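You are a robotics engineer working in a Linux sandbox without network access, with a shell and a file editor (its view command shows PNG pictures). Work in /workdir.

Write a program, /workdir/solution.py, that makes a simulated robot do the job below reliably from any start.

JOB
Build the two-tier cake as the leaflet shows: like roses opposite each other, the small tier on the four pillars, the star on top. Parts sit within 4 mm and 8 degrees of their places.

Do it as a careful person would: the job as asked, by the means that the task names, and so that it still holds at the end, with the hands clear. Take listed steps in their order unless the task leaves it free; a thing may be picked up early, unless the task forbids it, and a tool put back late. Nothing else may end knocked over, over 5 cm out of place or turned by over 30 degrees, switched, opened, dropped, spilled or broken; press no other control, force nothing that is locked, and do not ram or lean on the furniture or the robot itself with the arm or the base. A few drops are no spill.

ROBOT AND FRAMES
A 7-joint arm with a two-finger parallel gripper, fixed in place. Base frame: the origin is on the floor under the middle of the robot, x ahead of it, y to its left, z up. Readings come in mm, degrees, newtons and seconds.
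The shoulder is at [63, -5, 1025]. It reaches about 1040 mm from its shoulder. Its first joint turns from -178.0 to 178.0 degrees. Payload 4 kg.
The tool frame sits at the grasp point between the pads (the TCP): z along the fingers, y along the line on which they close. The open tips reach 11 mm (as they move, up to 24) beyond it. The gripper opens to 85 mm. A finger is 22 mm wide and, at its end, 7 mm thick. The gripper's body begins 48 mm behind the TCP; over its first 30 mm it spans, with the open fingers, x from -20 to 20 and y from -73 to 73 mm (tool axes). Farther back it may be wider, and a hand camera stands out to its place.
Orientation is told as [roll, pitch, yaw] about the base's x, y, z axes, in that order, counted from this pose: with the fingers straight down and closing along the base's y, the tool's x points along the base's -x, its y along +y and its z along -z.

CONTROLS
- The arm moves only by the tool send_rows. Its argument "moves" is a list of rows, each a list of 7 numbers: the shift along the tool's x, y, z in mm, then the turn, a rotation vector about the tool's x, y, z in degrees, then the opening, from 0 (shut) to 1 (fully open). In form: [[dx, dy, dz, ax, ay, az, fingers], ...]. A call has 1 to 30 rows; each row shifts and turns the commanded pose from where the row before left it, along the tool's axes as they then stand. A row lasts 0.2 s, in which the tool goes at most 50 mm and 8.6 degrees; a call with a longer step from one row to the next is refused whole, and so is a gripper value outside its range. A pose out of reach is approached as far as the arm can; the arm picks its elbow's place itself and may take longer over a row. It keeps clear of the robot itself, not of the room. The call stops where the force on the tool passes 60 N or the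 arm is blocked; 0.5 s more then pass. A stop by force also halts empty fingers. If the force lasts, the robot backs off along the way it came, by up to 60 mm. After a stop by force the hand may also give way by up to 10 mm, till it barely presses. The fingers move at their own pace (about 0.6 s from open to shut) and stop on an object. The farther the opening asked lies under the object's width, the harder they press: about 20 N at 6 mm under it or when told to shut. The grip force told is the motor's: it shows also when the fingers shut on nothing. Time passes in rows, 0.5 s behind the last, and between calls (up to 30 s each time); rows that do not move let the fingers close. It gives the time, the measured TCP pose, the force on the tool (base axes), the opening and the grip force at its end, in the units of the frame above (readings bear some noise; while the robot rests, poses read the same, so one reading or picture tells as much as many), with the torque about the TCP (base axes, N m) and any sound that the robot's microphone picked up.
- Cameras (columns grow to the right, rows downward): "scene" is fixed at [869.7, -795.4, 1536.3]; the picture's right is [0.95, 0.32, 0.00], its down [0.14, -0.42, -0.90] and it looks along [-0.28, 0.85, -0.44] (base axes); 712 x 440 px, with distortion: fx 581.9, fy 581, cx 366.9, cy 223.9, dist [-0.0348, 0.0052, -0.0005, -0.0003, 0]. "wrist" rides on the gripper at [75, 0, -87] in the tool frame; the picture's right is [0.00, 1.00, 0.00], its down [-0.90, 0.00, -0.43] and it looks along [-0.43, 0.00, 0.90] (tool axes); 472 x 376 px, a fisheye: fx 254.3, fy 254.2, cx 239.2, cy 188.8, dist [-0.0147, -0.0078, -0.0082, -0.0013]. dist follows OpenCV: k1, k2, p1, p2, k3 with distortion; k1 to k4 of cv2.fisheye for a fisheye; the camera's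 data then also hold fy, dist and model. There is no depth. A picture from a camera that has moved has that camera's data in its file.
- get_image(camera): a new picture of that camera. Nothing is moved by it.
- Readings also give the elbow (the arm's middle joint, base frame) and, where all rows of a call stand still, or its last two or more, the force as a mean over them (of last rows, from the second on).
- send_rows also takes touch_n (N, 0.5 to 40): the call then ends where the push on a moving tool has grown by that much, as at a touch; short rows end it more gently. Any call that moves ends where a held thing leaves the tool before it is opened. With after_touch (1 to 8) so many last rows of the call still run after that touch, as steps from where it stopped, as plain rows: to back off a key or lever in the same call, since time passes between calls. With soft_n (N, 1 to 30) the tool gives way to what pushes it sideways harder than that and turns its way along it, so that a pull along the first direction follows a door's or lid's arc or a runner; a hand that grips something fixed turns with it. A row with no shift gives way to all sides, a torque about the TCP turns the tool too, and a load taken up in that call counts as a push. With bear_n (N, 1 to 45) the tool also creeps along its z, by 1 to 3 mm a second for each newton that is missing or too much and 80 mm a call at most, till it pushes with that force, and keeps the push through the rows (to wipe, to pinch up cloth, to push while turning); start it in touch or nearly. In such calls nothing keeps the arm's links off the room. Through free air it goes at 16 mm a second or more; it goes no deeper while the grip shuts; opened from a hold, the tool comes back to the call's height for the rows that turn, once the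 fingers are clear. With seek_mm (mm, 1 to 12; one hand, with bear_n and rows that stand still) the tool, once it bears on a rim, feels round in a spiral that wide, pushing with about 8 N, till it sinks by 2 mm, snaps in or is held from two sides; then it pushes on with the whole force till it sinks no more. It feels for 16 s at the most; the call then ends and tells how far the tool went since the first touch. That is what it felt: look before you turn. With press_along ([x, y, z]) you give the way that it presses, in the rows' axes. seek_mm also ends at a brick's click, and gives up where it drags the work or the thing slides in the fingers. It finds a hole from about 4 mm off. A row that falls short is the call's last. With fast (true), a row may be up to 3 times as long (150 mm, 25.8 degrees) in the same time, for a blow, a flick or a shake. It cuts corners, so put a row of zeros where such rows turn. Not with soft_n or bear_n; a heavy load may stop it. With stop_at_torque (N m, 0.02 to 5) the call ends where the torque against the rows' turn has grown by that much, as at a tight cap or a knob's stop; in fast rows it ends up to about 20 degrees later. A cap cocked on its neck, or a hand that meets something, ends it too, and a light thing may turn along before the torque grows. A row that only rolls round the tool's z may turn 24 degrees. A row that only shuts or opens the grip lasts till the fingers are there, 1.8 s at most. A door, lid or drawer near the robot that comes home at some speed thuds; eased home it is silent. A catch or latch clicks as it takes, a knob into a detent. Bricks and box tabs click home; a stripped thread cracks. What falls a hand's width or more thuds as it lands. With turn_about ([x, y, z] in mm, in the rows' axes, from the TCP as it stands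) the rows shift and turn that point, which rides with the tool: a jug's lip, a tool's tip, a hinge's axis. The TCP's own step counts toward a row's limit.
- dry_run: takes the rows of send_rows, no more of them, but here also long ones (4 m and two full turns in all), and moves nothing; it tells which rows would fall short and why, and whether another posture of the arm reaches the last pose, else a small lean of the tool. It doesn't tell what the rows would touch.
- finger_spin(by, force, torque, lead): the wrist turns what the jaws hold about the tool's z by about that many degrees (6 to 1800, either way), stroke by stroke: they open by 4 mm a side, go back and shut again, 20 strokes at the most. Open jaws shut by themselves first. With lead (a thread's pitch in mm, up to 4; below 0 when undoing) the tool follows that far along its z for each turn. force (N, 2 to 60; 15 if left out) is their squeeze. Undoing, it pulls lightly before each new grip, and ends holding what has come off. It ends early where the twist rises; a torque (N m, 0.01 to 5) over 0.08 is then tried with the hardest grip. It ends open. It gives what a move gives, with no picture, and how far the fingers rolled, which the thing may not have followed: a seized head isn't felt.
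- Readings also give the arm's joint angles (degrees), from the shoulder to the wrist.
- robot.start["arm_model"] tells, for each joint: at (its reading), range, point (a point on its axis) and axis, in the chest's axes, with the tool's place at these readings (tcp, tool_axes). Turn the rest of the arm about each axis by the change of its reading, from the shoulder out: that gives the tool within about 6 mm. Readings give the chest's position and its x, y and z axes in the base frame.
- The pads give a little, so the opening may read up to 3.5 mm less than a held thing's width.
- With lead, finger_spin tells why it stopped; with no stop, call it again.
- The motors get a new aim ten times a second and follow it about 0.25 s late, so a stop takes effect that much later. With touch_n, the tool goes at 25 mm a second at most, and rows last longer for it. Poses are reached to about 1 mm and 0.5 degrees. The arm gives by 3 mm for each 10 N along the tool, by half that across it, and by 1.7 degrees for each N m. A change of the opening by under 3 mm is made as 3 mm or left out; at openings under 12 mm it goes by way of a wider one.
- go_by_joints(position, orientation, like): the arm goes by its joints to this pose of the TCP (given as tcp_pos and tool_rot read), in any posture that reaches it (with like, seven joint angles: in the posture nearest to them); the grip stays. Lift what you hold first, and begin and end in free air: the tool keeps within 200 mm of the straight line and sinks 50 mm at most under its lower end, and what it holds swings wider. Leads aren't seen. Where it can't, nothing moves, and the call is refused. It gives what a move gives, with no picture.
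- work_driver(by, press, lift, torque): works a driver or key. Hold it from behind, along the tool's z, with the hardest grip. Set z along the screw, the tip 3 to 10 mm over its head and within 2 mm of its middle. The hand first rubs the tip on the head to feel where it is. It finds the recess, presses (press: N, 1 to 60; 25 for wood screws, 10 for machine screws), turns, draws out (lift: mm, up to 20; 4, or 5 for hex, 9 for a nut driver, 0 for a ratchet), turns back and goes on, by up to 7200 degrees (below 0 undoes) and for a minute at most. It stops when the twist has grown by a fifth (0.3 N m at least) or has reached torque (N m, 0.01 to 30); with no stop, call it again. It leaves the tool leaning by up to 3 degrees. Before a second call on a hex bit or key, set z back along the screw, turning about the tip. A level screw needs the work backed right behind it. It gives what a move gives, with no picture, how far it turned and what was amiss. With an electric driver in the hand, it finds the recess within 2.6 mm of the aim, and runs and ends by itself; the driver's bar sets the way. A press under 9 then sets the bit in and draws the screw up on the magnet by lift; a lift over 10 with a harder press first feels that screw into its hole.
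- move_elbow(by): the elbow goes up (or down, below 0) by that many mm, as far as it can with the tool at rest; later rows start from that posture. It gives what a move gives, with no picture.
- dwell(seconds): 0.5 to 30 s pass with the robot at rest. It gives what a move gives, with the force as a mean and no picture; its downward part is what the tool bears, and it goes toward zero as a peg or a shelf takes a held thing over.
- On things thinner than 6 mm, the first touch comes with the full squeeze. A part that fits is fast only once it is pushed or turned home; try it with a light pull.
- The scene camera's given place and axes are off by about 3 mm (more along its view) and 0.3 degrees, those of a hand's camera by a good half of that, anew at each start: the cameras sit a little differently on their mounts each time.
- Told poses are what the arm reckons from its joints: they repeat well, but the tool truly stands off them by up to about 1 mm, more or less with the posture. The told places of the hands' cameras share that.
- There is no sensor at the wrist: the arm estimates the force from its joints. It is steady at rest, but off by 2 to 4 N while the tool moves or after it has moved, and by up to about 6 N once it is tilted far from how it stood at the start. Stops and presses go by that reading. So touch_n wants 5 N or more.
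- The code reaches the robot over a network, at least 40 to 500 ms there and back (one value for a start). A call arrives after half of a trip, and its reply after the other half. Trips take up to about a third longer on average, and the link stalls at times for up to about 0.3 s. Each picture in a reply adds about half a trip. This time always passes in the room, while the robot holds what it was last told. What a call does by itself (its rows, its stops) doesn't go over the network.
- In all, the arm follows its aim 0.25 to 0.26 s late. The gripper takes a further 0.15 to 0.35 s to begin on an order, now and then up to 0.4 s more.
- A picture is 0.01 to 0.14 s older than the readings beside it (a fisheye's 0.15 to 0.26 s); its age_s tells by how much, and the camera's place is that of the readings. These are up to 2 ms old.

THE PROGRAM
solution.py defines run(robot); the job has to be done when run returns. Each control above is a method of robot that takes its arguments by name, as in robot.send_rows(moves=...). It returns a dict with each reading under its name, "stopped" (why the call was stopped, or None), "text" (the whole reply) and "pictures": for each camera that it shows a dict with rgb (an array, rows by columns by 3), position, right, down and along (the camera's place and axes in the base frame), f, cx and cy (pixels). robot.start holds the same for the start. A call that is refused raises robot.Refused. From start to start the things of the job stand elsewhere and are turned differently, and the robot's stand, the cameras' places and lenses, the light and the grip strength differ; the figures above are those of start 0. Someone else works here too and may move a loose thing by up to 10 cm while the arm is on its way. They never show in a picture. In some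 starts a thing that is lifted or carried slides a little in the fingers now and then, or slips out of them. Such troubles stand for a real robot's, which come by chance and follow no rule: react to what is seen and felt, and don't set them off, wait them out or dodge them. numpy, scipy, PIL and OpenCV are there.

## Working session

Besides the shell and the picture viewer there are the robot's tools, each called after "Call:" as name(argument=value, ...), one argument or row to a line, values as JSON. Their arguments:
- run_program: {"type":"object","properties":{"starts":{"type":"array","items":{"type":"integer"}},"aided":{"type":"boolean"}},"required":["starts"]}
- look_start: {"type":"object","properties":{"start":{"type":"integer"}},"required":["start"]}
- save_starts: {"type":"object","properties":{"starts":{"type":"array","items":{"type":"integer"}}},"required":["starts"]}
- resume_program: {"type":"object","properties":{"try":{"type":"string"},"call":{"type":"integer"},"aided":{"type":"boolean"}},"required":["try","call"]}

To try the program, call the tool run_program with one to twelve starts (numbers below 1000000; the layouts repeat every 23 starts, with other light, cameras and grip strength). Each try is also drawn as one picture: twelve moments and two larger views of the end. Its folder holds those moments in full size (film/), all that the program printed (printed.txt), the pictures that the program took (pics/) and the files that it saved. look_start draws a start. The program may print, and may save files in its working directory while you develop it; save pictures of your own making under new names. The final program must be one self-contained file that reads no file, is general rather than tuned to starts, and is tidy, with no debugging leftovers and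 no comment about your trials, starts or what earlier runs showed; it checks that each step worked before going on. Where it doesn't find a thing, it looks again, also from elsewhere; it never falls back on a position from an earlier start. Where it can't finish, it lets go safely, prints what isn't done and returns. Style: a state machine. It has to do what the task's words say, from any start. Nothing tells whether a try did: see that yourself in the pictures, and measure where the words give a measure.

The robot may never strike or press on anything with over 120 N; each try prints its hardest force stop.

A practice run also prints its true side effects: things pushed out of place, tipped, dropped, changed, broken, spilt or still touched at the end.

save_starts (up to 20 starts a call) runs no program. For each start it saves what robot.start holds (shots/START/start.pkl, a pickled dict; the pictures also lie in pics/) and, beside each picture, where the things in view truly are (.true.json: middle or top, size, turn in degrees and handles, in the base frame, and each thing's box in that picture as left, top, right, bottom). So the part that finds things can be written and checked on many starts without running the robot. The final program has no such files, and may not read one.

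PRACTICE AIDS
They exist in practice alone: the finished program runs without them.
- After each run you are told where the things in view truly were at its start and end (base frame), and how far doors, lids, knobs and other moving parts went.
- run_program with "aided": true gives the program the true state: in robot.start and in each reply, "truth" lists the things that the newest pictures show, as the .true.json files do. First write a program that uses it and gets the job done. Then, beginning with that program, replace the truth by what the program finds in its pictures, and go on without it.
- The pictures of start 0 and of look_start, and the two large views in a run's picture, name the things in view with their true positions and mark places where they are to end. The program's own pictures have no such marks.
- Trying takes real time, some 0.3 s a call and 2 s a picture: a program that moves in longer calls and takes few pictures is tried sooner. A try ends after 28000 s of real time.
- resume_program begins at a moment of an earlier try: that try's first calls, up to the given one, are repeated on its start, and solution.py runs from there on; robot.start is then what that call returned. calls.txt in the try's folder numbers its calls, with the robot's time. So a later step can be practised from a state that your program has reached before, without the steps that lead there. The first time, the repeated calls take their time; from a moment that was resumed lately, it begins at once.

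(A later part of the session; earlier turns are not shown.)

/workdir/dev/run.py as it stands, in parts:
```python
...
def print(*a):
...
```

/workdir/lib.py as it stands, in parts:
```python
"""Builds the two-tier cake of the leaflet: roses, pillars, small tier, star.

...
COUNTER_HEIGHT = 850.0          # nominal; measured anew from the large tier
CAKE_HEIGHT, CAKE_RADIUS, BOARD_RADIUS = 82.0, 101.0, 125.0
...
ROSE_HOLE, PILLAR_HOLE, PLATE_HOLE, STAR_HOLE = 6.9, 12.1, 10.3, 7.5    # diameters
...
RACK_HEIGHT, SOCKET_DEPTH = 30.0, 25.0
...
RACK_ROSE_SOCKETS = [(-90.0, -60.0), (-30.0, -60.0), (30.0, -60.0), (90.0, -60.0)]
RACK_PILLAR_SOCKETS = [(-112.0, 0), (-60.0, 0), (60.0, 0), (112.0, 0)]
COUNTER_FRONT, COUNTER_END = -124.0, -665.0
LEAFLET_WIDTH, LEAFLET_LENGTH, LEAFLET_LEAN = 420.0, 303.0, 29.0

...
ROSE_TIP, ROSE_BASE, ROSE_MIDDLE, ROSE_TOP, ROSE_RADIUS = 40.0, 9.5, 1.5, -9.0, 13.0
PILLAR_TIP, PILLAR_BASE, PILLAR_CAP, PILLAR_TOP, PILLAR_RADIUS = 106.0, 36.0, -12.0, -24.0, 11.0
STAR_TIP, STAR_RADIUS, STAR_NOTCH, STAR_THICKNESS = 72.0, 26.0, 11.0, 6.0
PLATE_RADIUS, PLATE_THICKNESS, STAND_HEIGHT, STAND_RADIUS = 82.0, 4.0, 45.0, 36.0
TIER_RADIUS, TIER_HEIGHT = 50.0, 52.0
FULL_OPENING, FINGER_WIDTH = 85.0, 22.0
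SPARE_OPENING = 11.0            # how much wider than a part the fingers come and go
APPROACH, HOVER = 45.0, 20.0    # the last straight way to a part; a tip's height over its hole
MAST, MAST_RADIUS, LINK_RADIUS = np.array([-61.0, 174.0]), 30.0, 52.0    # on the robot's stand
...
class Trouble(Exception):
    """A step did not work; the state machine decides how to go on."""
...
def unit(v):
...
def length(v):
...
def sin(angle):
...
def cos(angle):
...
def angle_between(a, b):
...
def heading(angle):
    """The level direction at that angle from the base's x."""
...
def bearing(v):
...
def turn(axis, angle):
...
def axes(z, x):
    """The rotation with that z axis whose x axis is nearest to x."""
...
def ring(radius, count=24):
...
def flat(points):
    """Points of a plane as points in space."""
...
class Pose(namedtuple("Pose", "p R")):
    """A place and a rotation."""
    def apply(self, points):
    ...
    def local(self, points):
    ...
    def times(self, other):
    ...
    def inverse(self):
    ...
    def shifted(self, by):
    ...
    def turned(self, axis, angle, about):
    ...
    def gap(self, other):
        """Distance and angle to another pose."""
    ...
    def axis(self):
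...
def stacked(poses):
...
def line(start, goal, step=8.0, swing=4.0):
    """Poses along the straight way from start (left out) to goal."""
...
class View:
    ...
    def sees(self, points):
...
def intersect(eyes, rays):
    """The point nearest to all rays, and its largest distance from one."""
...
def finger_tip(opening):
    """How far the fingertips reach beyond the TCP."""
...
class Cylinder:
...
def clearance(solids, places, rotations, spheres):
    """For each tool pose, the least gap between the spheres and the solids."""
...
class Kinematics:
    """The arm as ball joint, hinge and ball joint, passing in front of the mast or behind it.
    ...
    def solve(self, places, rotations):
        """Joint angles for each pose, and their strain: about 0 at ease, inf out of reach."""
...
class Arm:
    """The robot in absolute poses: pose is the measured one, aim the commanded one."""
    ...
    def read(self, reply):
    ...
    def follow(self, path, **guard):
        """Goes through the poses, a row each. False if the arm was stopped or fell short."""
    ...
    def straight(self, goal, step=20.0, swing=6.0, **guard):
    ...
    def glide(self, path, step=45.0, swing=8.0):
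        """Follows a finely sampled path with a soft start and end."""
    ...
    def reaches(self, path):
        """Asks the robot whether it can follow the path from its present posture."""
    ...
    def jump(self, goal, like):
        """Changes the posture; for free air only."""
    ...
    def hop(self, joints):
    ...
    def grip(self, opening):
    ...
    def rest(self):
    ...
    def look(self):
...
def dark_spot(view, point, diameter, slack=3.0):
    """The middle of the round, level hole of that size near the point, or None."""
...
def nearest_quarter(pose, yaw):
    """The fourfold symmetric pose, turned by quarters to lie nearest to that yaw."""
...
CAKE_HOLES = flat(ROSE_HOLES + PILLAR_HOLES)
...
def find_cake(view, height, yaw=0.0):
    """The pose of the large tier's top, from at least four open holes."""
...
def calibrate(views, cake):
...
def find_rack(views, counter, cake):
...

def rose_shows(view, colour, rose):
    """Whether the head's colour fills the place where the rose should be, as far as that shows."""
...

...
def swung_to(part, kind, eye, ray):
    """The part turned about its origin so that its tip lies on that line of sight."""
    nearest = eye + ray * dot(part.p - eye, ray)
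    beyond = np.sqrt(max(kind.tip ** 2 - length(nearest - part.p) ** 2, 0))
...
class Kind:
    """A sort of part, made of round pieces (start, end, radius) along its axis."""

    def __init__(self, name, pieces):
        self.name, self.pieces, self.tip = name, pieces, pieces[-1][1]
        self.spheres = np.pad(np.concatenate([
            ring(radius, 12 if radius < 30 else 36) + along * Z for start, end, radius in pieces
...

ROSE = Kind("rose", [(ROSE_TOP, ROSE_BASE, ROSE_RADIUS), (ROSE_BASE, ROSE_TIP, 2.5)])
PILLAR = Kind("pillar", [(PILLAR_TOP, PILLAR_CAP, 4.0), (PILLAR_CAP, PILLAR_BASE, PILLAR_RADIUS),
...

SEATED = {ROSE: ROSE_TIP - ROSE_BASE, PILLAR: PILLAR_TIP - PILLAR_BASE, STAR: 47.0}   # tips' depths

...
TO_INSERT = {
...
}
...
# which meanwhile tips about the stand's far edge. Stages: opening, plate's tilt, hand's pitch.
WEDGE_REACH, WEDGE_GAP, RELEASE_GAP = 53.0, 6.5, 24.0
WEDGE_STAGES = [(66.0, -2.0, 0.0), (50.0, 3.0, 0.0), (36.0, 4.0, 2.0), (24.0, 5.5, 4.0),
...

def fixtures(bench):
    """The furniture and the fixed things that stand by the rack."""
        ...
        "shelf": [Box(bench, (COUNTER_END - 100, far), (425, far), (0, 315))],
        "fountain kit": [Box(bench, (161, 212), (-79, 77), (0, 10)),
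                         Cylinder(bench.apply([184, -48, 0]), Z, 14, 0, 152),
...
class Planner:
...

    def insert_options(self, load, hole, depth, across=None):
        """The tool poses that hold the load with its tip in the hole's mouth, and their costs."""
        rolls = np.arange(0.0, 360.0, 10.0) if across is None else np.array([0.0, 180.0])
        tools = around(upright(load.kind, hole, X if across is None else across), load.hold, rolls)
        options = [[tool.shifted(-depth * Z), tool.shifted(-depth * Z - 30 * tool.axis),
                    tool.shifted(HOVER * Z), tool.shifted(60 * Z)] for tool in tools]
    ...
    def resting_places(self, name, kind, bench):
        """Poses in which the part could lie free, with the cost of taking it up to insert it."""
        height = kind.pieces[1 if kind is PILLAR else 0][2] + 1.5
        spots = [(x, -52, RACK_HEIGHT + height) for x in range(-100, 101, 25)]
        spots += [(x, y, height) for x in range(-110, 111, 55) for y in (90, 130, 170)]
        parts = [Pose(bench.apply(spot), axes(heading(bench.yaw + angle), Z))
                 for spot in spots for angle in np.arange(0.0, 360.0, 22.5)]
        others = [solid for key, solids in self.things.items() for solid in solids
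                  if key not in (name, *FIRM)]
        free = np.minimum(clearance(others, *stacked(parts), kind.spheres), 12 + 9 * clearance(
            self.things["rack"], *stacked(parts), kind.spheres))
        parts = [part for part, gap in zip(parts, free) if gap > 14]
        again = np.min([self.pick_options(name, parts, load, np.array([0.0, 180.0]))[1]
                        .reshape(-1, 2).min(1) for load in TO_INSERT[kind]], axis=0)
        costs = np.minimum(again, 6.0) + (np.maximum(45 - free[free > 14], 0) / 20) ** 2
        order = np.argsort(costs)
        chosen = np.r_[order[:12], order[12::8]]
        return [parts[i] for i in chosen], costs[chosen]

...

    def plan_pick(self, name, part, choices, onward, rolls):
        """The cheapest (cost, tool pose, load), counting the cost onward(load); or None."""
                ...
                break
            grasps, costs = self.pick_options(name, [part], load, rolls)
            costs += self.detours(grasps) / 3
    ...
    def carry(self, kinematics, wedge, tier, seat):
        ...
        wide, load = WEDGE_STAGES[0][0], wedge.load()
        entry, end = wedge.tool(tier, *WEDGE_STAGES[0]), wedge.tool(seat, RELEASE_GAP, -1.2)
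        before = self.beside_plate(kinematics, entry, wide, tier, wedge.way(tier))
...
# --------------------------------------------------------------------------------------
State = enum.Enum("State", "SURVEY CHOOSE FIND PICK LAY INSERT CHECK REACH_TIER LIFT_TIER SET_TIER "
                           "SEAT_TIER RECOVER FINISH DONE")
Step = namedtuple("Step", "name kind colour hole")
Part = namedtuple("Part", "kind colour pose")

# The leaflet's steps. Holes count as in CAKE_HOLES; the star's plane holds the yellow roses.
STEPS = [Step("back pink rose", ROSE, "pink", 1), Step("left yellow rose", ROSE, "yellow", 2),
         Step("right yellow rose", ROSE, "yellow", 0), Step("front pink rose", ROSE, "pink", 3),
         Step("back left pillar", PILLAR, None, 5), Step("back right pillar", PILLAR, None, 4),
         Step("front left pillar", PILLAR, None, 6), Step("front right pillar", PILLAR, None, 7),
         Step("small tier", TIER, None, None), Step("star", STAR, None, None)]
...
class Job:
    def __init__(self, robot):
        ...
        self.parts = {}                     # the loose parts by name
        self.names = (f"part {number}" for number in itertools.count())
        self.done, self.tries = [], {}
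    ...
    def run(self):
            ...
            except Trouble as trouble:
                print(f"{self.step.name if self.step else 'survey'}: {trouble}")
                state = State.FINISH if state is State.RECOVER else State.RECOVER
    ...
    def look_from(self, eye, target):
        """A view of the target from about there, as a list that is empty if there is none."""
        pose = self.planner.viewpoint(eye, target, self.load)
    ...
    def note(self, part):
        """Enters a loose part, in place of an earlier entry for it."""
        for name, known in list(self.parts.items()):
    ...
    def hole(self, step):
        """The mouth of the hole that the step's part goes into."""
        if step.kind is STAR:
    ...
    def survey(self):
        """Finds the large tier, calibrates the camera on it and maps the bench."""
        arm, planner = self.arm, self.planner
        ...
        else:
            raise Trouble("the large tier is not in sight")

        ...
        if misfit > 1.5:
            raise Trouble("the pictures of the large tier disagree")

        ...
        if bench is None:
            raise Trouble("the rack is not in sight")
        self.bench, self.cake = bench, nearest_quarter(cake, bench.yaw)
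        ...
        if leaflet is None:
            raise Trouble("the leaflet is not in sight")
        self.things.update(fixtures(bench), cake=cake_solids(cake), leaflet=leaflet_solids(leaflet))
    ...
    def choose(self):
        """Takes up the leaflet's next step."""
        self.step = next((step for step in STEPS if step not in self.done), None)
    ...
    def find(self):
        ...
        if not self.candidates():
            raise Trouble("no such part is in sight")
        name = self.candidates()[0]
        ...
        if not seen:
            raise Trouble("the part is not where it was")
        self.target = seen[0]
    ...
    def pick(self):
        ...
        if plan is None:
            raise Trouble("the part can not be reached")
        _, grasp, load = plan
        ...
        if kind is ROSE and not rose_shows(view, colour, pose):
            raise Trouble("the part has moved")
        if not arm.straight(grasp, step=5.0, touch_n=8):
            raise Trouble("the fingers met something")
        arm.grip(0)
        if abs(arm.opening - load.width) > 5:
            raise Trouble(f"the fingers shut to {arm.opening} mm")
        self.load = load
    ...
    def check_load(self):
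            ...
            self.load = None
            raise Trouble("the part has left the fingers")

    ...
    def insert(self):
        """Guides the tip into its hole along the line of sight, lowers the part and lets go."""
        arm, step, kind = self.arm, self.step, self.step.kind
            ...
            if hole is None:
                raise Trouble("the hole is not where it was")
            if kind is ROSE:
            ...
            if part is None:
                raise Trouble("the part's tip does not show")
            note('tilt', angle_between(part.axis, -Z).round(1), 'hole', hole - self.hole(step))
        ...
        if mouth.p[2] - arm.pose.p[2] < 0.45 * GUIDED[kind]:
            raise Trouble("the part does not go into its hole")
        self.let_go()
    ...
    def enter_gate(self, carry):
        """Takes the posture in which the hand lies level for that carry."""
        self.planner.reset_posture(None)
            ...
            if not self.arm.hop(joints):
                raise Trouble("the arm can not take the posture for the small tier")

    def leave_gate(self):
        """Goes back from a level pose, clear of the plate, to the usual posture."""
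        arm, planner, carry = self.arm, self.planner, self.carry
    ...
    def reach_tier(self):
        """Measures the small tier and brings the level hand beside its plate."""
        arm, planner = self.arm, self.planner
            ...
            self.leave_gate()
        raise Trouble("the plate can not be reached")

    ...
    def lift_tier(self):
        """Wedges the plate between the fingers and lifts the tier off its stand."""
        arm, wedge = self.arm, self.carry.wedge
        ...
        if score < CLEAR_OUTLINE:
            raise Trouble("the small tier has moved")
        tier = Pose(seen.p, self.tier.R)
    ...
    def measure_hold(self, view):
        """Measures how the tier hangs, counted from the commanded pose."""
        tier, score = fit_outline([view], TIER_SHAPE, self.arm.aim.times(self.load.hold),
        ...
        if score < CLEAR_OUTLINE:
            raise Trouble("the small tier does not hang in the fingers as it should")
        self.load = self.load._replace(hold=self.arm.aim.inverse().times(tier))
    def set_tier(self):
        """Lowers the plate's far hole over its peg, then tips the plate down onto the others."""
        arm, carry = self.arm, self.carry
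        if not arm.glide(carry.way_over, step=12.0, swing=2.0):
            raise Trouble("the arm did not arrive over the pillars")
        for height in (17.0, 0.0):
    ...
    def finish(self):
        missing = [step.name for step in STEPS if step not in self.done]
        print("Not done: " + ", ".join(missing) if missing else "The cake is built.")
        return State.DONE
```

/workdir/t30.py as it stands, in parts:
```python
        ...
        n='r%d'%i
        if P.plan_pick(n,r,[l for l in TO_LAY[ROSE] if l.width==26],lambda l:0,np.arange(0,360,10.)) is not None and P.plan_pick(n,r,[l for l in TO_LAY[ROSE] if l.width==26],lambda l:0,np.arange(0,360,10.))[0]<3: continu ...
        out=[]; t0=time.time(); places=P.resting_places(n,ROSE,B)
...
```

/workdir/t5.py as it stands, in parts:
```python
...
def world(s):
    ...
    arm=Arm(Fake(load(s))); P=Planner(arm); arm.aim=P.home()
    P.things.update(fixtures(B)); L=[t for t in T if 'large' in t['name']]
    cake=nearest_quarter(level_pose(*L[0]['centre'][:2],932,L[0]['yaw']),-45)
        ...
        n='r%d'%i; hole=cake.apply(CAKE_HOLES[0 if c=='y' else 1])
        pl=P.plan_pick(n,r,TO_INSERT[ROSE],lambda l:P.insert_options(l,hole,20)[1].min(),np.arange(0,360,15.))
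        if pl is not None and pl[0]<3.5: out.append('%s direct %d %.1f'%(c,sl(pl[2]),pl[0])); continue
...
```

```bash
cd /workdir && cp -r src src_034 && cat > src/h_job.py <<'EOF'


# --------------------------------------------------------------------------------------
# The job
# --------------------------------------------------------------------------------------
State = enum.Enum("State", "SURVEY CHOOSE FIND PICK LAY INSERT CHECK REACH_TIER LIFT_TIER SET_TIER "
                           "CHECK_TIER NUDGE_TIER RECOVER FINISH DONE")
Step = namedtuple("Step", "name kind colour hole")
Part = namedtuple("Part", "kind colour pose")

# The leaflet's steps. Holes count as in CAKE_HOLES; the star's plane holds the yellow roses.
STEPS = [Step("back pink rose", ROSE, "pink", 1), Step("left yellow rose", ROSE, "yellow", 2),
         Step("right yellow rose", ROSE, "yellow", 0), Step("front pink rose", ROSE, "pink", 3),
         Step("back left pillar", PILLAR, None, 5), Step("back right pillar", PILLAR, None, 4),
         Step("front left pillar", PILLAR, None, 6), Step("front right pillar", PILLAR, None, 7),
         Step("small tier", TIER, None, None), Step("star", STAR, None, None)]
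GUIDED = {ROSE: 20.0, PILLAR: 48.0, STAR: 28.0}      # how deep a tip goes while it is held
ENTERED = 10.0                                       # from this depth on it is surely in its hole
HOLE_SIZE = {ROSE: ROSE_HOLE, PILLAR: PILLAR_HOLE, STAR: STAR_HOLE}
CLEAR_OUTLINE, FAINT_OUTLINE = 0.3, 0.22
MOST_TROUBLES, MOST_LAYINGS, MOST_NUDGES = 8, 5, 6   # for one step


class Job:
    def __init__(self, robot):
        self.arm = Arm(robot)
        self.planner = Planner(self.arm)
        self.things = self.planner.things
        self.cake = self.bench = self.tier = None
        self.parts = {}                     # the loose parts by name
        self.names = (f"part {number}" for number in itertools.count())
        self.done = []
        self.step = self.target = self.load = self.places = self.carry = self.lost_at = None
        self.troubles = self.layings = self.nudges = 0

    def run(self):
        state = State.SURVEY
        while state is not State.DONE:
            try:
                state = getattr(self, state.name.lower())()
            except (Trouble, self.arm.robot.Refused) as trouble:
                print(f"{self.step.name if self.step else 'survey'}: {trouble}")
                self.troubles += 1
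                state = State.FINISH if self.troubles > MOST_TROUBLES + 2 else State.RECOVER

    # ---- looking ------------------------------------------------------------------------
    def look_from(self, eye, target):
        """A view of the target from about there, as a list that is empty if there is none."""
        pose = self.planner.viewpoint(eye, target, self.load)
        if pose is None or not self.planner.try_travel(pose, self.load):
            return []
        return [self.arm.look()]

    def look_round(self, target, height, radius, count=3):
        """Views of the target from a circle above it; from new sides after each trouble."""
        first = bearing(self.arm.kinematics.outward(target)) + 60 + 50 * self.troubles
        eyes = target + height * Z + radius * heading(first + np.arange(count) * 360 / count)
        return [view for eye in eyes for view in self.look_from(eye, target)]

    def look_over(self, spots):
        """Views from high above these spots of the bench."""
        return [view for spot in self.bench.apply(flat(spots))
                for view in self.look_from(spot + 300 * Z, spot)]

    # ---- what is where ------------------------------------------------------------------
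    def on_counter(self, point):
        x, y, z = self.bench.local(point)
        return COUNTER_END < x < 440 and COUNTER_FRONT < y < 330 and 2 < z < CAKE_HEIGHT + 40

    def beside_cake(self, point):
        return self.on_counter(point) and self.cake.local(point)[0] < -BOARD_RADIUS - 20

    def at_rest(self, head):
        """Whether a rose with its head there would lie on something."""
        return self.on_counter(head) and 3 < min(
            solid.distance(head) for name in ("counter", "rack", "cake", "fountain kit")
            for solid in self.things[name]) < 23

    def hole(self, step):
        """The mouth of the hole that the step's part goes into."""
        if step.kind is STAR:
            return self.tier.p + TIER_HEIGHT * Z
        return self.cake.apply(CAKE_HOLES[step.hole])

    def seat(self, step):
        """The pose in which the step's part is to end."""
        if step.kind is TIER:
            return self.cake.shifted((PILLAR_BASE - PILLAR_CAP) * Z)
        return upright(step.kind, self.hole(step) - SEATED[step.kind] * Z, self.cake.R[:, 0])

    def note(self, part):
        """Enters a loose part, in place of an earlier entry for it."""
        for name, known in list(self.parts.items()):
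            if known.kind is part.kind and length(known.pose.p - part.pose.p) < 20:
                self.forget(name)
        name = next(self.names)
        self.parts[name], self.things[name] = part, part.kind.solids(part.pose)
        return name

    def forget(self, name):
        self.parts.pop(name, None)
        self.things.pop(name, None)

    def note_cake(self, cake):
        self.cake, self.things["cake"] = cake, cake_solids(cake)
        for step in self.done:
            if step.hole is not None:
                self.things[step.name] = step.kind.solids(self.seat(step))

    def note_tier(self, tier):
        self.tier, self.things["small tier"] = tier, TIER.solids(tier)

    def note_roses(self, views):
        """Enters the loose roses that the views show, and returns their names."""
        for name, (kind, colour, pose) in list(self.parts.items()):
            steep = [view for view in views if angle_between(view.eye - pose.p, Z) < 40
                     and view.sees(pose.p + ring(ROSE_RADIUS, 8)).all()]
            if kind is ROSE and len(steep) > 1 and not any(rose_shows(view, colour, pose)
                                                           for view in steep):
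                self.forget(name)
        seated = [self.seat(step).p for step in self.done if step.kind is ROSE]
        names, floors = [], self.bench.p[2] + np.array([0.0, RACK_HEIGHT, CAKE_HEIGHT])
        for colour in ("pink", "yellow"):
            for head in find_heads(views, colour, self.at_rest):
                if any(length(head - place) < 12 for place in seated):
                    continue
                pose = lying_rose(views, colour, head, floors)
                for standing in in_sockets(ROSE, self.bench):
                    if length(head - standing.p) < 7:
                        pose = standing.shifted((head - standing.p) * [1, 1, 0])
                if pose is not None:
                    names.append(self.note(Part(ROSE, colour, pose)))
        return names

    def candidates(self):
        """The known parts that fit the step: the one that was handled last, then the nearest."""
        names = [name for name, part in self.parts.items()
                 if (part.kind, part.colour) == (self.step.kind, self.step.colour)]
        return sorted(names, key=lambda name: (name != self.target,
                                               length(self.parts[name].pose.p - self.cake.p)))

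    # ---- survey -------------------------------------------------------------------------
    def survey(self):
        """Finds the large tier, calibrates the camera on it and maps the bench."""
        self.things.clear()
        self.parts.clear()
        self.things["mast"] = [Cylinder(np.r_[MAST, 0], Z, MAST_RADIUS, 0, 2000)]
        self.things["counter"] = [Cylinder(np.zeros(3), Z, 3000, 0, COUNTER_HEIGHT + 160)]
        views, cake = self.survey_cake()
        counter = cake.p[2] - CAKE_HEIGHT
        bench = find_rack(views, counter, cake)
        for angle in (-35, -55, 35, 55):
            if bench is None:
                spot = cake.turned(Z, angle, self.arm.kinematics.shoulder).p
                views += self.look_from(spot + 280 * Z, spot)
                bench = find_rack(views, counter, cake)
        if bench is None:
            raise Trouble("the rack is not in sight")
        self.bench = bench
        self.note_cake(nearest_quarter(cake, bench.yaw))
        leaflet = find_leaflet(views, bench, cake)
        if leaflet is None:
            raise Trouble("the leaflet is not in sight")
        self.things.update(fixtures(bench), leaflet=leaflet_solids(leaflet))

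        near = [view for x, y in ((-90, -70), (100, -70), (100, 130), (-90, 130))
                for view in self.look_from(bench.apply([x, y, 310]), bench.apply([x, 0.8 * y, 0]))]
        self.bench = bench = refine_rack(views + near, bench) or bench
        self.things.update(fixtures(bench))
        for kind in (PILLAR, STAR):
            for pose in in_sockets(kind, bench):
                self.note(Part(kind, None, pose))
        self.note_roses(near)
        self.locate_tier(views)
        self.troubles = 0
        return State.CHOOSE

    def survey_cake(self):
        """Views of the large tier from many sides, and its pose."""
        arm, planner, views = self.arm, self.planner, []
        home = planner.home().turned(Z, 15.0 * self.troubles, arm.kinematics.shoulder)
        for angle in (0, 35, -35, 70, -70, 105, -105):
            if planner.try_travel(home.turned(Z, angle, arm.kinematics.shoulder)):
                views.append(arm.look())
                cake = find_cake(views[-1], COUNTER_HEIGHT + CAKE_HEIGHT)
                if cake is not None:
                    break
        else:
            raise Trouble("the large tier is not in sight")
        outward = arm.kinematics.outward(cake.p)
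        for distance, tilt, swing, twist in ((220, 15, 0, 0), (240, 15, 0, 80), (240, 15, 0, -80),
                                             (230, 42, 0, 0), (250, 35, -60, -50), (250, 35, 60, 50)):
            way = turn(Z, swing + 10 * self.troubles) @ outward
            rotation = axes(-Z * cos(tilt) + way * sin(tilt), way) @ turn(Z, twist)
            sight = unit(rotation @ arm.camera.R @ [0, -0.2, 1])
            pose = Pose(cake.p - distance * sight - rotation @ arm.camera.p, rotation)
            if np.isfinite(planner.costs([[pose]], arm.opening, 5, 6)[0]) and planner.try_travel(pose):
                views.append(arm.look())
        cake, misfit = calibrate(views, cake)
        if misfit > 1.5:
            raise Trouble("the pictures of the large tier disagree")
        return views, cake

    def locate_tier(self, views):
        """Enters the small tier on its stand, from these views or else from new ones."""
        base, left = self.bench.p[2] + STAND_HEIGHT, self.bench.local(self.cake.p)[0] - 230
        tier = find_tier(views, base, self.bench.yaw, self.beside_cake)
        for spot in itertools.product((left, left - 90), (0, 110)):
            if tier is None:
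                views = views + self.look_over([spot])
                tier = find_tier(views, base, self.bench.yaw, self.beside_cake)
        if tier is None:
            raise Trouble("the small tier is not in sight")
        self.note_tier(tier)
        self.things["stand"] = [Cylinder(tier.p, Z, STAND_RADIUS + 4, -STAND_HEIGHT, 0)]

    def choose(self):
        """Takes up the leaflet's next step."""
        step = next((step for step in STEPS if step not in self.done), None)
        if step != self.step:
            self.step, self.troubles, self.layings = step, 0, 0
        if step is None or self.troubles > MOST_TROUBLES or self.layings > MOST_LAYINGS:
            return State.FINISH
        return State.REACH_TIER if step.kind is TIER else State.FIND

    # ---- roses, pillars and star --------------------------------------------------------
    def find(self):
        """Settles on a part for the present step and, if it lies loose, measures its pose."""
        self.arm.grip(FULL_OPENING)
        if self.lost_at is not None:
            place, self.lost_at = np.r_[self.lost_at[:2], self.bench.p[2]], None
            self.note_parts(self.look_round(place, 300, 90, 4))
        if not self.candidates():
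            shift = 35 * (self.troubles % 3)
            self.note_parts(self.look_over(np.array(SEARCH_SPOTS) - shift * (self.troubles > 0)))
        if not self.candidates():
            raise Trouble("no such part is in sight")
        self.target = self.candidates()[0]
        if self.step.kind is ROSE:
            place = self.parts[self.target].pose.p
            views = self.look_round(place, 230, 80)
            self.forget(self.target)
            seen = [name for name in self.note_roses(views) if name in self.candidates()]
            if not seen:
                self.lost_at = place
                raise Trouble("the part is not where it was")
            self.target = min(seen, key=lambda name: length(self.parts[name].pose.p - place))
            if length(self.parts[self.target].pose.p - place) > 40:
                raise Trouble("the part is not where it was")
        return State.PICK

    def note_parts(self, views):
        self.note_roses(views)

    def plan_pick(self):
        """The tool pose and load with which to take the target: to insert it, or else to lay it
        down at one of self.places."""
        planner, name = self.planner, self.target
        kind, _, pose = self.parts[name]
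        plan, self.places = planner.plan_pick(name, pose, TO_INSERT[kind],
                                              lambda load: self.insert_options(load)[1].min()), None
        if kind in TO_LAY and (plan is None or plan[0] > 3.5 + 1.5 * self.layings):
            places = planner.resting_places(name, kind, self.bench)
            other = planner.plan_pick(name, pose, TO_LAY[kind], lambda load: planner.lay_options(
                name, load, places)[1].min())
            if other is not None and (plan is None or other[0] < plan[0]):
                plan, self.places = other, places
        if plan is None:
            self.target = self.candidates()[-1]
            raise Trouble("the part can not be reached")
        return plan[1:]

    def pick(self):
        """Makes sure that the part is still there, takes it and lifts it."""
        arm, (kind, colour, pose) = self.arm, self.parts[self.target]
        grasp, load = self.plan_pick()
        arm.grip(load.width + SPARE_OPENING)
        self.planner.travel(grasp.shifted(-APPROACH * grasp.axis))
        view = arm.look()
        if kind is not ROSE: note('there', fit_outline([view], kind.shape, pose, (2, 2, 0.5, 1.5, 1.5, 3), floor=self.bench.p[2] + RACK_HEIGHT)[1].round(2))
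        if kind is ROSE and not rose_shows(view, colour, pose):
            raise Trouble("the part has moved")
        if not arm.straight(grasp, step=5.0, touch_n=8) and arm.pose.gap(grasp)[0] > 3:
            raise Trouble("the fingers met something")
        arm.grip(0)
        if abs(arm.opening - load.width) > 0.42 * load.width:
            raise Trouble(f"the fingers shut to {arm.opening} mm")
        self.load = squared(load, arm.opening)
        self.forget(self.target)
        arm.straight(arm.aim.shifted(lift(grasp, load)), step=8.0)
        self.check_load()
        return State.INSERT if self.places is None else State.LAY

    def check_load(self):
        if self.arm.opening < self.load.width / 2:
            raise Trouble("the part has left the fingers")

    def let_go(self):
        self.arm.grip(self.load.width + SPARE_OPENING)
        self.load = None

    def draw_back(self):
        self.arm.straight(self.arm.aim.shifted(-APPROACH * self.arm.aim.axis), step=10.0)

    def lay(self):
        """Puts the part down where it can be taken up better."""
        arm, load = self.arm, self.load
        tools, costs = self.planner.lay_options(self.target, load, self.places)
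        if np.isinf(costs.min()):
            raise Trouble("there is no place to put the part down")
        tool = tools[costs.argmin()]
        self.planner.travel(tool.shifted(0.7 * lift(tool, load)), load)
        self.check_load()
        arm.straight(tool, step=5.0, touch_n=6)
        self.let_go()
        self.draw_back()
        self.target = self.note(Part(load.kind, self.step.colour, tool.times(load.hold)))
        self.layings += 1
        return State.CHOOSE

    def insert_options(self, load):
        return self.planner.insert_options(load, self.hole(self.step), GUIDED[load.kind],
                                           self.cake.R[:, 0])

    def held_part(self, view, hole):
        """The pose of the part in the hand, over that hole."""
        kind, guess = self.load.kind, view.tool.times(self.load.hold)
        part = held_rose(view, self.step.colour, guess) if kind is ROSE \
            else swung_to(guess, kind, view.eye, held_tip(view, kind, guess, hole))
        if part is None:
            raise Trouble("the part's tip does not show")
        self.load = self.load._replace(hold=view.tool.inverse().times(part))
        return part

    def insert(self):
        """Guides the tip into its hole along the line of sight, lowers the part and lets go."""
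        arm, kind, hole = self.arm, self.step.kind, self.hole(self.step)
        tools, costs = self.insert_options(self.load)
        if np.isinf(costs.min()):
            raise Trouble("the hole can not be reached with this hold")
        detours = self.planner.detours(tools)
        tool = tools[(costs + np.abs(detours - 0.25 * (self.troubles % 3)) / 3).argmin()]
        across = tool.times(self.load.hold).R[:, 0]
        hover = HOVER * Z + (12 if kind is PILLAR else 5) * unit(
            (hole - tool.apply(arm.camera.p)) * [1, 1, 0])
        self.planner.travel(tool.shifted(hover), self.load)
        for _ in range(4):
            self.check_load()
            view = arm.look()
            hole = dark_spot(view, hole, HOLE_SIZE[kind], 5.0)
            if hole is None:
                self.relocate_cake()
                raise Trouble("the hole is not where it was")
            part = self.held_part(view, hole)
            note('tilt', angle_between(part.axis, -Z).round(1), 'hole', hole - self.hole(self.step))
            if angle_between(part.axis, -Z) < 130 / kind.tip:
                break
            tool = upright(kind, hole, across).times(self.load.hold.inverse())
            arm.straight(tool.shifted(hover), step=8.0, swing=3.0)
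        else:
            raise Trouble("the part does not come upright")

        tip = part.apply(kind.tip * Z)
        mouth = arm.aim.shifted(hole - tip)
        path = line(arm.aim, mouth.shifted(7 * unit(view.eye - tip)), 5.0)
        path += line(path[-1], mouth.shifted(-1 * Z), 2.5)
        path += line(path[-1], mouth.shifted(-GUIDED[kind] * Z), 4.0)
        arm.follow(path, touch_n=5)
        self.check_load()
        note('depth', round(mouth.p[2] - arm.pose.p[2], 1))
        if mouth.p[2] - arm.pose.p[2] < ENTERED:
            raise Trouble("the part does not go into its hole")
        self.let_go()
        return State.CHECK

    def relocate_cake(self):
        """Looks whether the large tier still stands where it stood."""
        for view in self.look_round(self.cake.p, 330, 60, 2):
            cake = find_cake(view, self.cake.p[2], self.cake.yaw)
            if cake is not None and length(cake.p - self.cake.p) > 3:
                self.note_cake(cake)

    def seated_part(self, views, seat):
        """The pose of the step's part, standing in its hole at or over its seat; or None."""
        kind = self.step.kind
        if kind is ROSE:
            return standing_rose(views, self.step.colour, seat)
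        part, score = fit_outline(views, kind.shape, seat, (1, 1, 6, 1.5, 1.5, 6 if kind is STAR else 0.1),
                                  floor=self.hole(self.step)[2])
        note('score', round(score, 2))
        return part if score > (CLEAR_OUTLINE if len(views) == 1 else FAINT_OUTLINE) else None

    def check(self):
        """Makes sure that the step's part sits in its place; if it sits badly, takes it again."""
        step, seat = self.step, self.seat(self.step)
        self.things[step.name] = step.kind.solids(seat)
        views = [self.arm.look()]
        self.draw_back()
        part = self.seated_part(views, seat)
        note('seated', part and part.p - seat.p)
        if part is None or not sits_well(part, seat):
            views += self.look_round(seat.p, 130, 100)
            part = self.seated_part(views, seat)
            note('seated again', part and part.p - seat.p)
        if part is not None and sits_well(part, seat):
            self.done.append(step)
            return State.CHOOSE
        del self.things[step.name]
        if part is None:
            self.lost_at = seat.p
            raise Trouble("the part is not in its hole")
        self.target, self.layings = self.note(Part(step.kind, step.colour, part)), self.layings + 1
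        return State.FINISH if self.layings > MOST_LAYINGS else State.PICK

    # ---- the small tier -----------------------------------------------------------------
    def enter_gate(self, carry):
        """Takes the posture in which the hand lies level for that carry."""
        self.planner.reset_posture(None)
        self.carry = carry
        for joints in ROUND_THE_MAST * carry.kinematics.behind + [carry.gate]:
            if not self.arm.hop(joints):
                raise Trouble("the arm can not take the posture for the small tier")

    def leave_gate(self):
        """Goes back from a level pose, clear of the plate, to the usual posture."""
        arm, planner, carry = self.arm, self.planner, self.carry
        top = Pose(*carry.kinematics.tools(carry.gate))
        if arm.aim.p[2] < top.p[2] - 60 and arm.aim.gap(top)[1] < 120:
            path = planner.level_route(carry.kinematics, arm.aim, top, arm.opening)
            arm.glide(path or line(arm.aim, arm.aim.shifted(150 * Z)), step=25.0, swing=4.0)
        for joints in ROUND_THE_MAST[::-1] * carry.kinematics.behind:
            arm.hop(joints)
        home = planner.home(self.cake.p)
        arm.jump(home, arm.kinematics.solve(*stacked([home]))[0][0])
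        self.carry = None

    def reach_tier(self):
        """Measures the small tier and brings the level hand beside its plate."""
        arm = self.arm
        arm.grip(FULL_OPENING)
        self.locate_tier(self.look_round(self.tier.p + 25 * Z, 210, 40))
        postures = [Kinematics(arm.robot.start, 90.0, 0.0, behind) for behind in (False, True)]
        arm.grip(WEDGE_STAGES[0][0])
        carries = self.planner.carries(postures, self.tier, self.seat(self.step))
        for carry in itertools.islice(carries, 6):
            note(carry.wedge, carry.kinematics.behind, round(carry.seat.yaw))
            self.enter_gate(carry)
            onward = [carry.wedge.tool(self.tier, *stage) for stage in WEDGE_STAGES[::2]]
            onward += carry.way_over[::4] + [carry.wedge.tool(carry.seat, *RELEASE), carry.way_out[0]]
            if (arm.reaches(carry.way_in) and arm.glide(carry.way_in, step=25.0, swing=4.0)
                    and arm.reaches(onward)):
                return State.LIFT_TIER
            self.leave_gate()
        raise Trouble("the plate can not be reached")

    def wedge_stages(self, stages):
        for stage in stages:
            if stage[0] != self.arm.asked:
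                self.arm.grip(stage[0])
            self.arm.straight(self.carry.wedge.tool(self.tier, *stage), step=1.5, swing=1.0)

    def lift_tier(self):
        """Wedges the plate between the fingers and lifts the tier off its stand."""
        arm, wedge = self.arm, self.carry.wedge
        seen, score = fit_outline([arm.look()], TIER_SHAPE, self.tier, (3, 3, 1.5, 0.3, 0.3, 0.1))
        note('side', seen.p - self.tier.p, round(score, 2))
        if score < CLEAR_OUTLINE:
            raise Trouble("the small tier has moved")
        self.tier = Pose(seen.p, self.tier.R)
        entry = wedge.tool(self.tier, *WEDGE_STAGES[0]).shifted(-1.5 * wedge.way(self.tier))
        if not arm.straight(entry, step=4.0, touch_n=8):
            raise Trouble("the fingers met something")
        self.load = wedge.load()
        self.wedge_stages(WEDGE_STAGES[1:])
        arm.straight(arm.aim.shifted(TIER_LIFT * Z), step=4.0)
        self.measure_hold(arm.look())
        return State.SET_TIER

    def measure_hold(self, view):
        """Measures how the tier hangs, counted from the commanded pose."""
        tier, score = fit_outline([view], TIER_SHAPE, self.arm.aim.times(self.load.hold),
                                  (3, 3, 1.5, 4, 4, 0.1), view.tool)
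        note('hold', tier.apply(26 * Z), round(angle_between(tier.axis, Z), 1), round(score, 2), self.arm.squeeze, self.arm.opening)
        if score < CLEAR_OUTLINE:
            raise Trouble("the small tier does not hang in the fingers as it should")
        self.load = self.load._replace(hold=self.arm.aim.inverse().times(tier))

    def set_tier(self):
        """Lowers the plate's far hole over its peg, then tips the plate down onto the others."""
        arm, carry = self.arm, self.carry
        if not arm.glide(carry.way_over, step=12.0, swing=2.0):
            raise Trouble("the arm did not arrive over the pillars")
        for _ in range(2):
            view = arm.look()
            self.measure_hold(view)
            cake, score = fit_outline([view], PILLARS_SHAPE, self.cake, (2, 2, 1.5, 0.1, 0.1, 0.1))
            note('pillars', cake.p - self.cake.p, round(score, 2))
            seat = carry.seat.shifted((cake.p - self.cake.p) * (score > FAINT_OUTLINE))
            tool = perching_tool(seat, self.load.hold, arm.aim)
            arm.straight(tool.shifted(17.0 * Z), step=3.0, swing=1.0)
        arm.straight(tool, step=1.5)

        tier, lower = tool.times(self.load.hold), -np.sign(tool.R[2, 1]) * Y
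        borne = tier.local(tool.apply(finger_tip(WEDGE_GAP) * Z + self.load.width / 2 * lower))
        for opening, share in ((WEDGE_GAP, 0.6), (14.0, 0.3), (RELEASE[0], 0.0)):
            if opening != arm.asked:
                arm.grip(opening)
            place = perched(seat, unit(Z + share * (tier.axis - Z))).apply(borne * [1, 1, 0])
            fingertip = finger_tip(opening) * Z + opening / 2 * lower
            arm.straight(Pose(place - tool.R @ fingertip, tool.R), step=1.5)
        arm.look()
        self.load = None
        self.note_tier(carry.seat)
        arm.straight(arm.aim.shifted(-2.5 * Z))
        way_out = carry.way_out[0].p - carry.wedge.tool(carry.seat, *RELEASE).p
        arm.straight(arm.aim.shifted(way_out), step=5.0)
        self.leave_gate()
        return State.CHECK_TIER

    def check_tier(self):
        """Makes sure that the plate lies on the pillars' caps."""
        seat = nearest_quarter(self.seat(self.step), self.tier.yaw)
        self.arm.grip(FULL_OPENING)
        views = self.look_round(seat.p + TIER_HEIGHT * Z, 170, 70)
        tier, score = fit_outline(views, TIER_SHAPE, seat.shifted(4 * Z), (4, 4, 5, 4, 4, 0.1))
        note('seat', tier.p - seat.p, round(angle_between(tier.axis, Z), 1), round(score, 2))
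        if score < FAINT_OUTLINE:
            raise Trouble("the small tier does not show on the pillars")
        self.note_tier(tier)
        if length(tier.p - seat.p) > 3.5 or tier.p[2] > seat.p[2] + 2.2 or angle_between(tier.axis, Z) > 2.2:
            return State.NUDGE_TIER if self.nudges < MOST_NUDGES else State.FINISH
        self.done.append(self.step)
        return State.CHOOSE

    def nudge_tier(self):
        """Pushes the plate's rim back where it stands out, so that its holes find the pegs."""
        arm, seat = self.arm, self.seat(self.step)
        self.nudges += 1
        way = unit((self.tier.p - seat.p) * [1, 1, 0])
        rim = seat.p + (PLATE_RADIUS + FINGER_WIDTH / 2 - min(0.6 * self.nudges, 2.0)) * way
        options = [[Pose(rim + (finger_tip(0) - 5) * Z + offset, axes(-Z, side * way))
                    for offset in (18 * way + 70 * Z, 18 * way, 0 * way)] for side in (1, -1)]
        costs = self.planner.costs(options, 0, 3, 10, ignored=["small tier"])
        if np.isinf(costs.min()):
            raise Trouble("the plate's rim can not be reached")
        above, beside, end = options[costs.argmin()]
        arm.grip(0)
        self.planner.travel(above)
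        if arm.straight(beside, step=5.0, touch_n=8):
            arm.straight(end, step=1.0, touch_n=6)
        arm.follow(line(arm.aim, beside, 5.0) + line(beside, above, 10.0))
        return State.CHECK_TIER

    def put_tier_back(self):
        """Returns the tier to its stand, if it is held, and draws the fingers away from it."""
        arm, carry = self.arm, self.carry
        if self.load is not None:
            here = int(np.argmin([length(pose.p - arm.aim.p) for pose in carry.way_over]))
            arm.glide(carry.way_over[here::-1], step=12.0, swing=2.0)
            self.wedge_stages(WEDGE_STAGES[::-1])
            self.load = None
        if length(arm.aim.p - carry.way_in[-1].p) < 100:
            arm.straight(carry.way_in[-1], step=5.0)
        self.leave_gate()

    # ---- when a step has not worked -----------------------------------------------------
    def recover(self):
        """Brings the hand back into free air and tells where to begin again."""
        arm = self.arm
        arm.rest()
        arm.look()
        if self.step is None:
            return State.SURVEY if self.troubles < 4 else State.FINISH
        if self.carry is not None:
            self.put_tier_back()
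        elif self.step.kind is TIER:
            if self.tier.p[2] > self.cake.p[2] and self.troubles <= MOST_TROUBLES:
                return State.CHECK_TIER
        elif self.load is not None and arm.opening > self.load.width / 2:
            tip = arm.aim.times(self.load.hold).apply(self.load.kind.tip * Z)
            if tip[2] < self.hole(self.step)[2] + 40:
                arm.straight(arm.aim.shifted(35 * Z), step=8.0)
            if self.places is None and self.troubles % 3:
                return State.INSERT
            self.places = self.planner.resting_places(self.target, self.load.kind, self.bench)
            return State.LAY
        else:
            if self.load is not None:
                self.lost_at, self.load = arm.aim.apply(self.load.hold.p), None
            if self.planner.gaps([arm.aim], arm.opening)[0] < 20:
                arm.grip(max(arm.asked, arm.opening + SPARE_OPENING))
                self.draw_back()
        return State.CHOOSE

    def finish(self):
        """Lets go of what is held, lifts the hand clear and tells what is not done."""
        arm = self.arm
        try:
            if self.carry is not None:
                self.put_tier_back()
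            if self.load is not None:
                arm.straight(arm.aim.shifted((self.bench.p[2] - arm.aim.p[2]) * Z), touch_n=6)
                self.let_go()
                self.draw_back()
            self.planner.try_travel(self.planner.home())
        except (Trouble, arm.robot.Refused) as trouble:
            print(f"clearing the hand: {trouble}")
        missing = [step.name for step in STEPS if step not in self.done]
        print("Not done: " + ", ".join(missing) if missing else "The cake is built.")
        return State.DONE
EOF
python3 - <<'EOF'
p='src/g_plan.py'; s=open(p).read()
s=s.replace('''    """A sort of part, made of round pieces (start, end, radius) along its axis."""

    def __init__(self, name, pieces):
        self.name, self.pieces, self.tip = name, pieces, pieces[-1][1]
''','''    """A sort of part. Round pieces (start, end, radius) along its axis enclose it."""

    def __init__(self, pieces, shape=None, sockets=()):
        self.pieces, self.shape, self.sockets, self.tip = pieces, shape, sockets, pieces[-1][1]
''')
a=s.index('ROSE = Kind('); b=s.index('SEATED = ')
s=s[:a]+'''ROSE = Kind([(ROSE_TOP, ROSE_BASE, ROSE_RADIUS), (ROSE_BASE, ROSE_TIP, 2.5)], None, RACK_ROSE_SOCKETS)
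PILLAR = Kind([(PILLAR_TOP, PILLAR_CAP, 4.0), (PILLAR_CAP, PILLAR_BASE, PILLAR_RADIUS),
               (PILLAR_BASE, PILLAR_TIP, 5.5)], PILLAR_SHAPE, RACK_PILLAR_SOCKETS)
STAR = Kind([(-STAR_RADIUS, STAR_RADIUS, STAR_RADIUS), (STAR_RADIUS, STAR_TIP, 2.5)], STAR_SHAPE,
            [(0.0, 0.0)])
TIER = Kind([(0.0, PLATE_THICKNESS, PLATE_RADIUS), (PLATE_THICKNESS, TIER_HEIGHT, TIER_RADIUS + 3)])
'''+s[b:]
s=s.replace('''        self.spheres = np.pad(''','''        self.rolls = np.arange(0.0, 360.0, 180.0 if shape is STAR_SHAPE else 10.0)
        self.spheres = np.pad(''')
s=s.replace("WEDGE_REACH, WEDGE_GAP, RELEASE_GAP = 53.0, 6.5, 24.0","WEDGE_REACH, WEDGE_GAP, RELEASE = 53.0, 6.5, (24.0, -1.2)")
s=s.replace("RELEASE_GAP, -1.2)","*RELEASE)").replace("RELEASE_GAP","RELEASE[0]")
s=s.replace('''def fixtures(bench):''','''def in_sockets(kind, bench):
    """The poses in which parts of that kind stand in the rack."""
    return [upright(kind, bench.apply([x, y, RACK_HEIGHT - SOCKET_DEPTH]), bench.R[:, 0])
            for x, y in kind.sockets]


def sits_well(part, seat):
    distance, angle = part.gap(seat)
    return distance < 3.8 and angle < 6


def fixtures(bench):''')
s=s.replace('''    def insert_options(self, load, hole, depth, across=None):
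        """The tool poses that hold the load with its tip in the hole's mouth, and their costs."""
        rolls = np.arange(0.0, 360.0, 10.0) if across is None else np.array([0.0, 180.0])
        tools = around(upright(load.kind, hole, X if across is None else across), load.hold, rolls)
''','''    def insert_options(self, load, hole, depth, across):
        """The tool poses that hold the load with its tip in the hole's mouth, and their costs."""
        tools = around(upright(load.kind, hole, across), load.hold, load.kind.rolls)
''')
s=s.replace("def plan_pick(self, name, part, choices, onward, rolls):","def plan_pick(self, name, part, choices, onward):").replace("self.pick_options(name, [part], load, rolls)","self.pick_options(name, [part], load, load.kind.rolls)")
s=s.replace('''        height = kind.pieces[1 if kind is PILLAR else 0][2] + 1.5
        spots = [(x, -52, RACK_HEIGHT + height) for x in range(-100, 101, 25)]
        spots += [(x, y, height) for x in range(-110, 111, 55) for y in (90, 130, 170)]
        parts = [Pose(bench.apply(spot), axes(heading(bench.yaw + angle), Z))
                 for spot in spots for angle in np.arange(0.0, 360.0, 22.5)]
        others = [solid for key, solids in self.things.items() for solid in solids
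                  if key not in (name, *FIRM)]
''','''        others = [solid for key, solids in self.things.items() for solid in solids
                  if key not in (name, *FIRM)]
        if kind is not ROSE:
            parts = in_sockets(kind, bench)
            return parts, np.where(clearance(others, *stacked(parts), kind.spheres) > 5, 0, np.inf)
        height = ROSE_RADIUS + 1.5
        spots = [(x, -52, RACK_HEIGHT + height) for x in range(-100, 101, 25)]
        spots += [(x, y, height) for x in range(-110, 111, 55) for y in (90, 130, 170)]
        parts = [Pose(bench.apply(spot), axes(heading(bench.yaw + angle), Z))
                 for spot in spots for angle in np.arange(0.0, 360.0, 22.5)]
''')
open(p,'w').write(s)
p='src/f_parts.py'; s=open(p).read()
s=s.replace('''def rose_shows(''','''def standing_rose(views, colour, seat):
    """The pose of the rose that stands in its hole, at its seat or higher; or None."""
    middle = seat.apply(ROSE_MIDDLE * Z)
    heads = [(view, head_at(view, colour, middle + 3 * Z)) for view in views
             if view.sees(facing(view, middle).apply(ring(10, 8))).all()]
    sights = [(view.eye, unit(head - view.eye)) for view, head in heads if head is not None]
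    if not sights:
        return None
    point = intersect(*zip(*sights, (middle, Z)))[0]
    return seat.shifted((point - middle) * Z)


def rose_shows(''')
s=s.replace('''    """The part turned about its origin so that its tip lies on that line of sight."""
''','''    """The part turned about its origin so that its tip lies on that line of sight, if any."""
    if ray is None:
        return None
''')
open(p,'w').write(s)
p='src/a_head.py'; s=open(p).read()
s=s.replace('''LEAFLET_WIDTH,''','''SEARCH_SPOTS = [(150, -50), (20, -50), (-110, -50), (-110, 80), (20, 80), (150, 80), (150, 210),
                (20, 210), (-110, 210), (-240, 100), (-240, -30), (-370, -30), (-370, 100)]
LEAFLET_WIDTH,''',1)
open(p,'w').write(s)
p='dev/hooks.py'; s=open(p).read()
open(p,'w').write(s)
EOF
sed -i 's/,np.arange(0,360,15.))/)/g; s/P.insert_options(l,hole,20)/P.insert_options(l,hole,20,X)/' t5.py; sed -i 's/,np.arange(0,360,10.))/)/g' t30.py
sed -i "s/^    P.things.update(fixtures(B));/    P.things['mast']=[Cylinder(np.r_[MAST,0],Z,MAST_RADIUS,0,2000)]; P.things.update(fixtures(B));/" t5.py
./mk.sh dev/hooks.py dev/run.py; python3 -m pyflakes lib.py 2>/dev/null | head; cat t16.py
```

```text
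from t5 import *
for s in map(int,sys.argv[1:]) if len(sys.argv)>1 else range(23):
    P,B,cake,tier=tier_world(s); st=load(s); t0=time.time()
    P.things['stand']=[Cylinder(tier.p,Z,STAND_RADIUS+4,-STAND_HEIGHT,0)]
    c=next(P.carries([Kinematics(st,90,0,b) for b in (False,True)],tier,cake.shifted(48*Z)),None)
    if not c: print(s,'NONE'); continue
    K=c.kinematics; w=c.wedge; e=w.tool(tier,*WEDGE_STAGES[0]); end=w.tool(c.seat,RELEASE_GAP,-1.2)
    m=lambda r:'%.1f'%K.margins(*stacked(r)).min()
    print('%2d %s %d/%d s%d turn %d in'%(s,'BEH' if K.behind else 'fro',*w,wrap(c.seat.yaw-tier.yaw)),e.local(c.way_in[-1].p).round(),'out',end.local(c.way_out[0].p).round(),m(c.way_in),m(c.way_over),m(c.way_out),'gaps',P.gaps([e],66,ignored=['small tier','counter','stand']),P.gaps([end],24),'t %.0f'%(time.time()-t0),flush=True)
```

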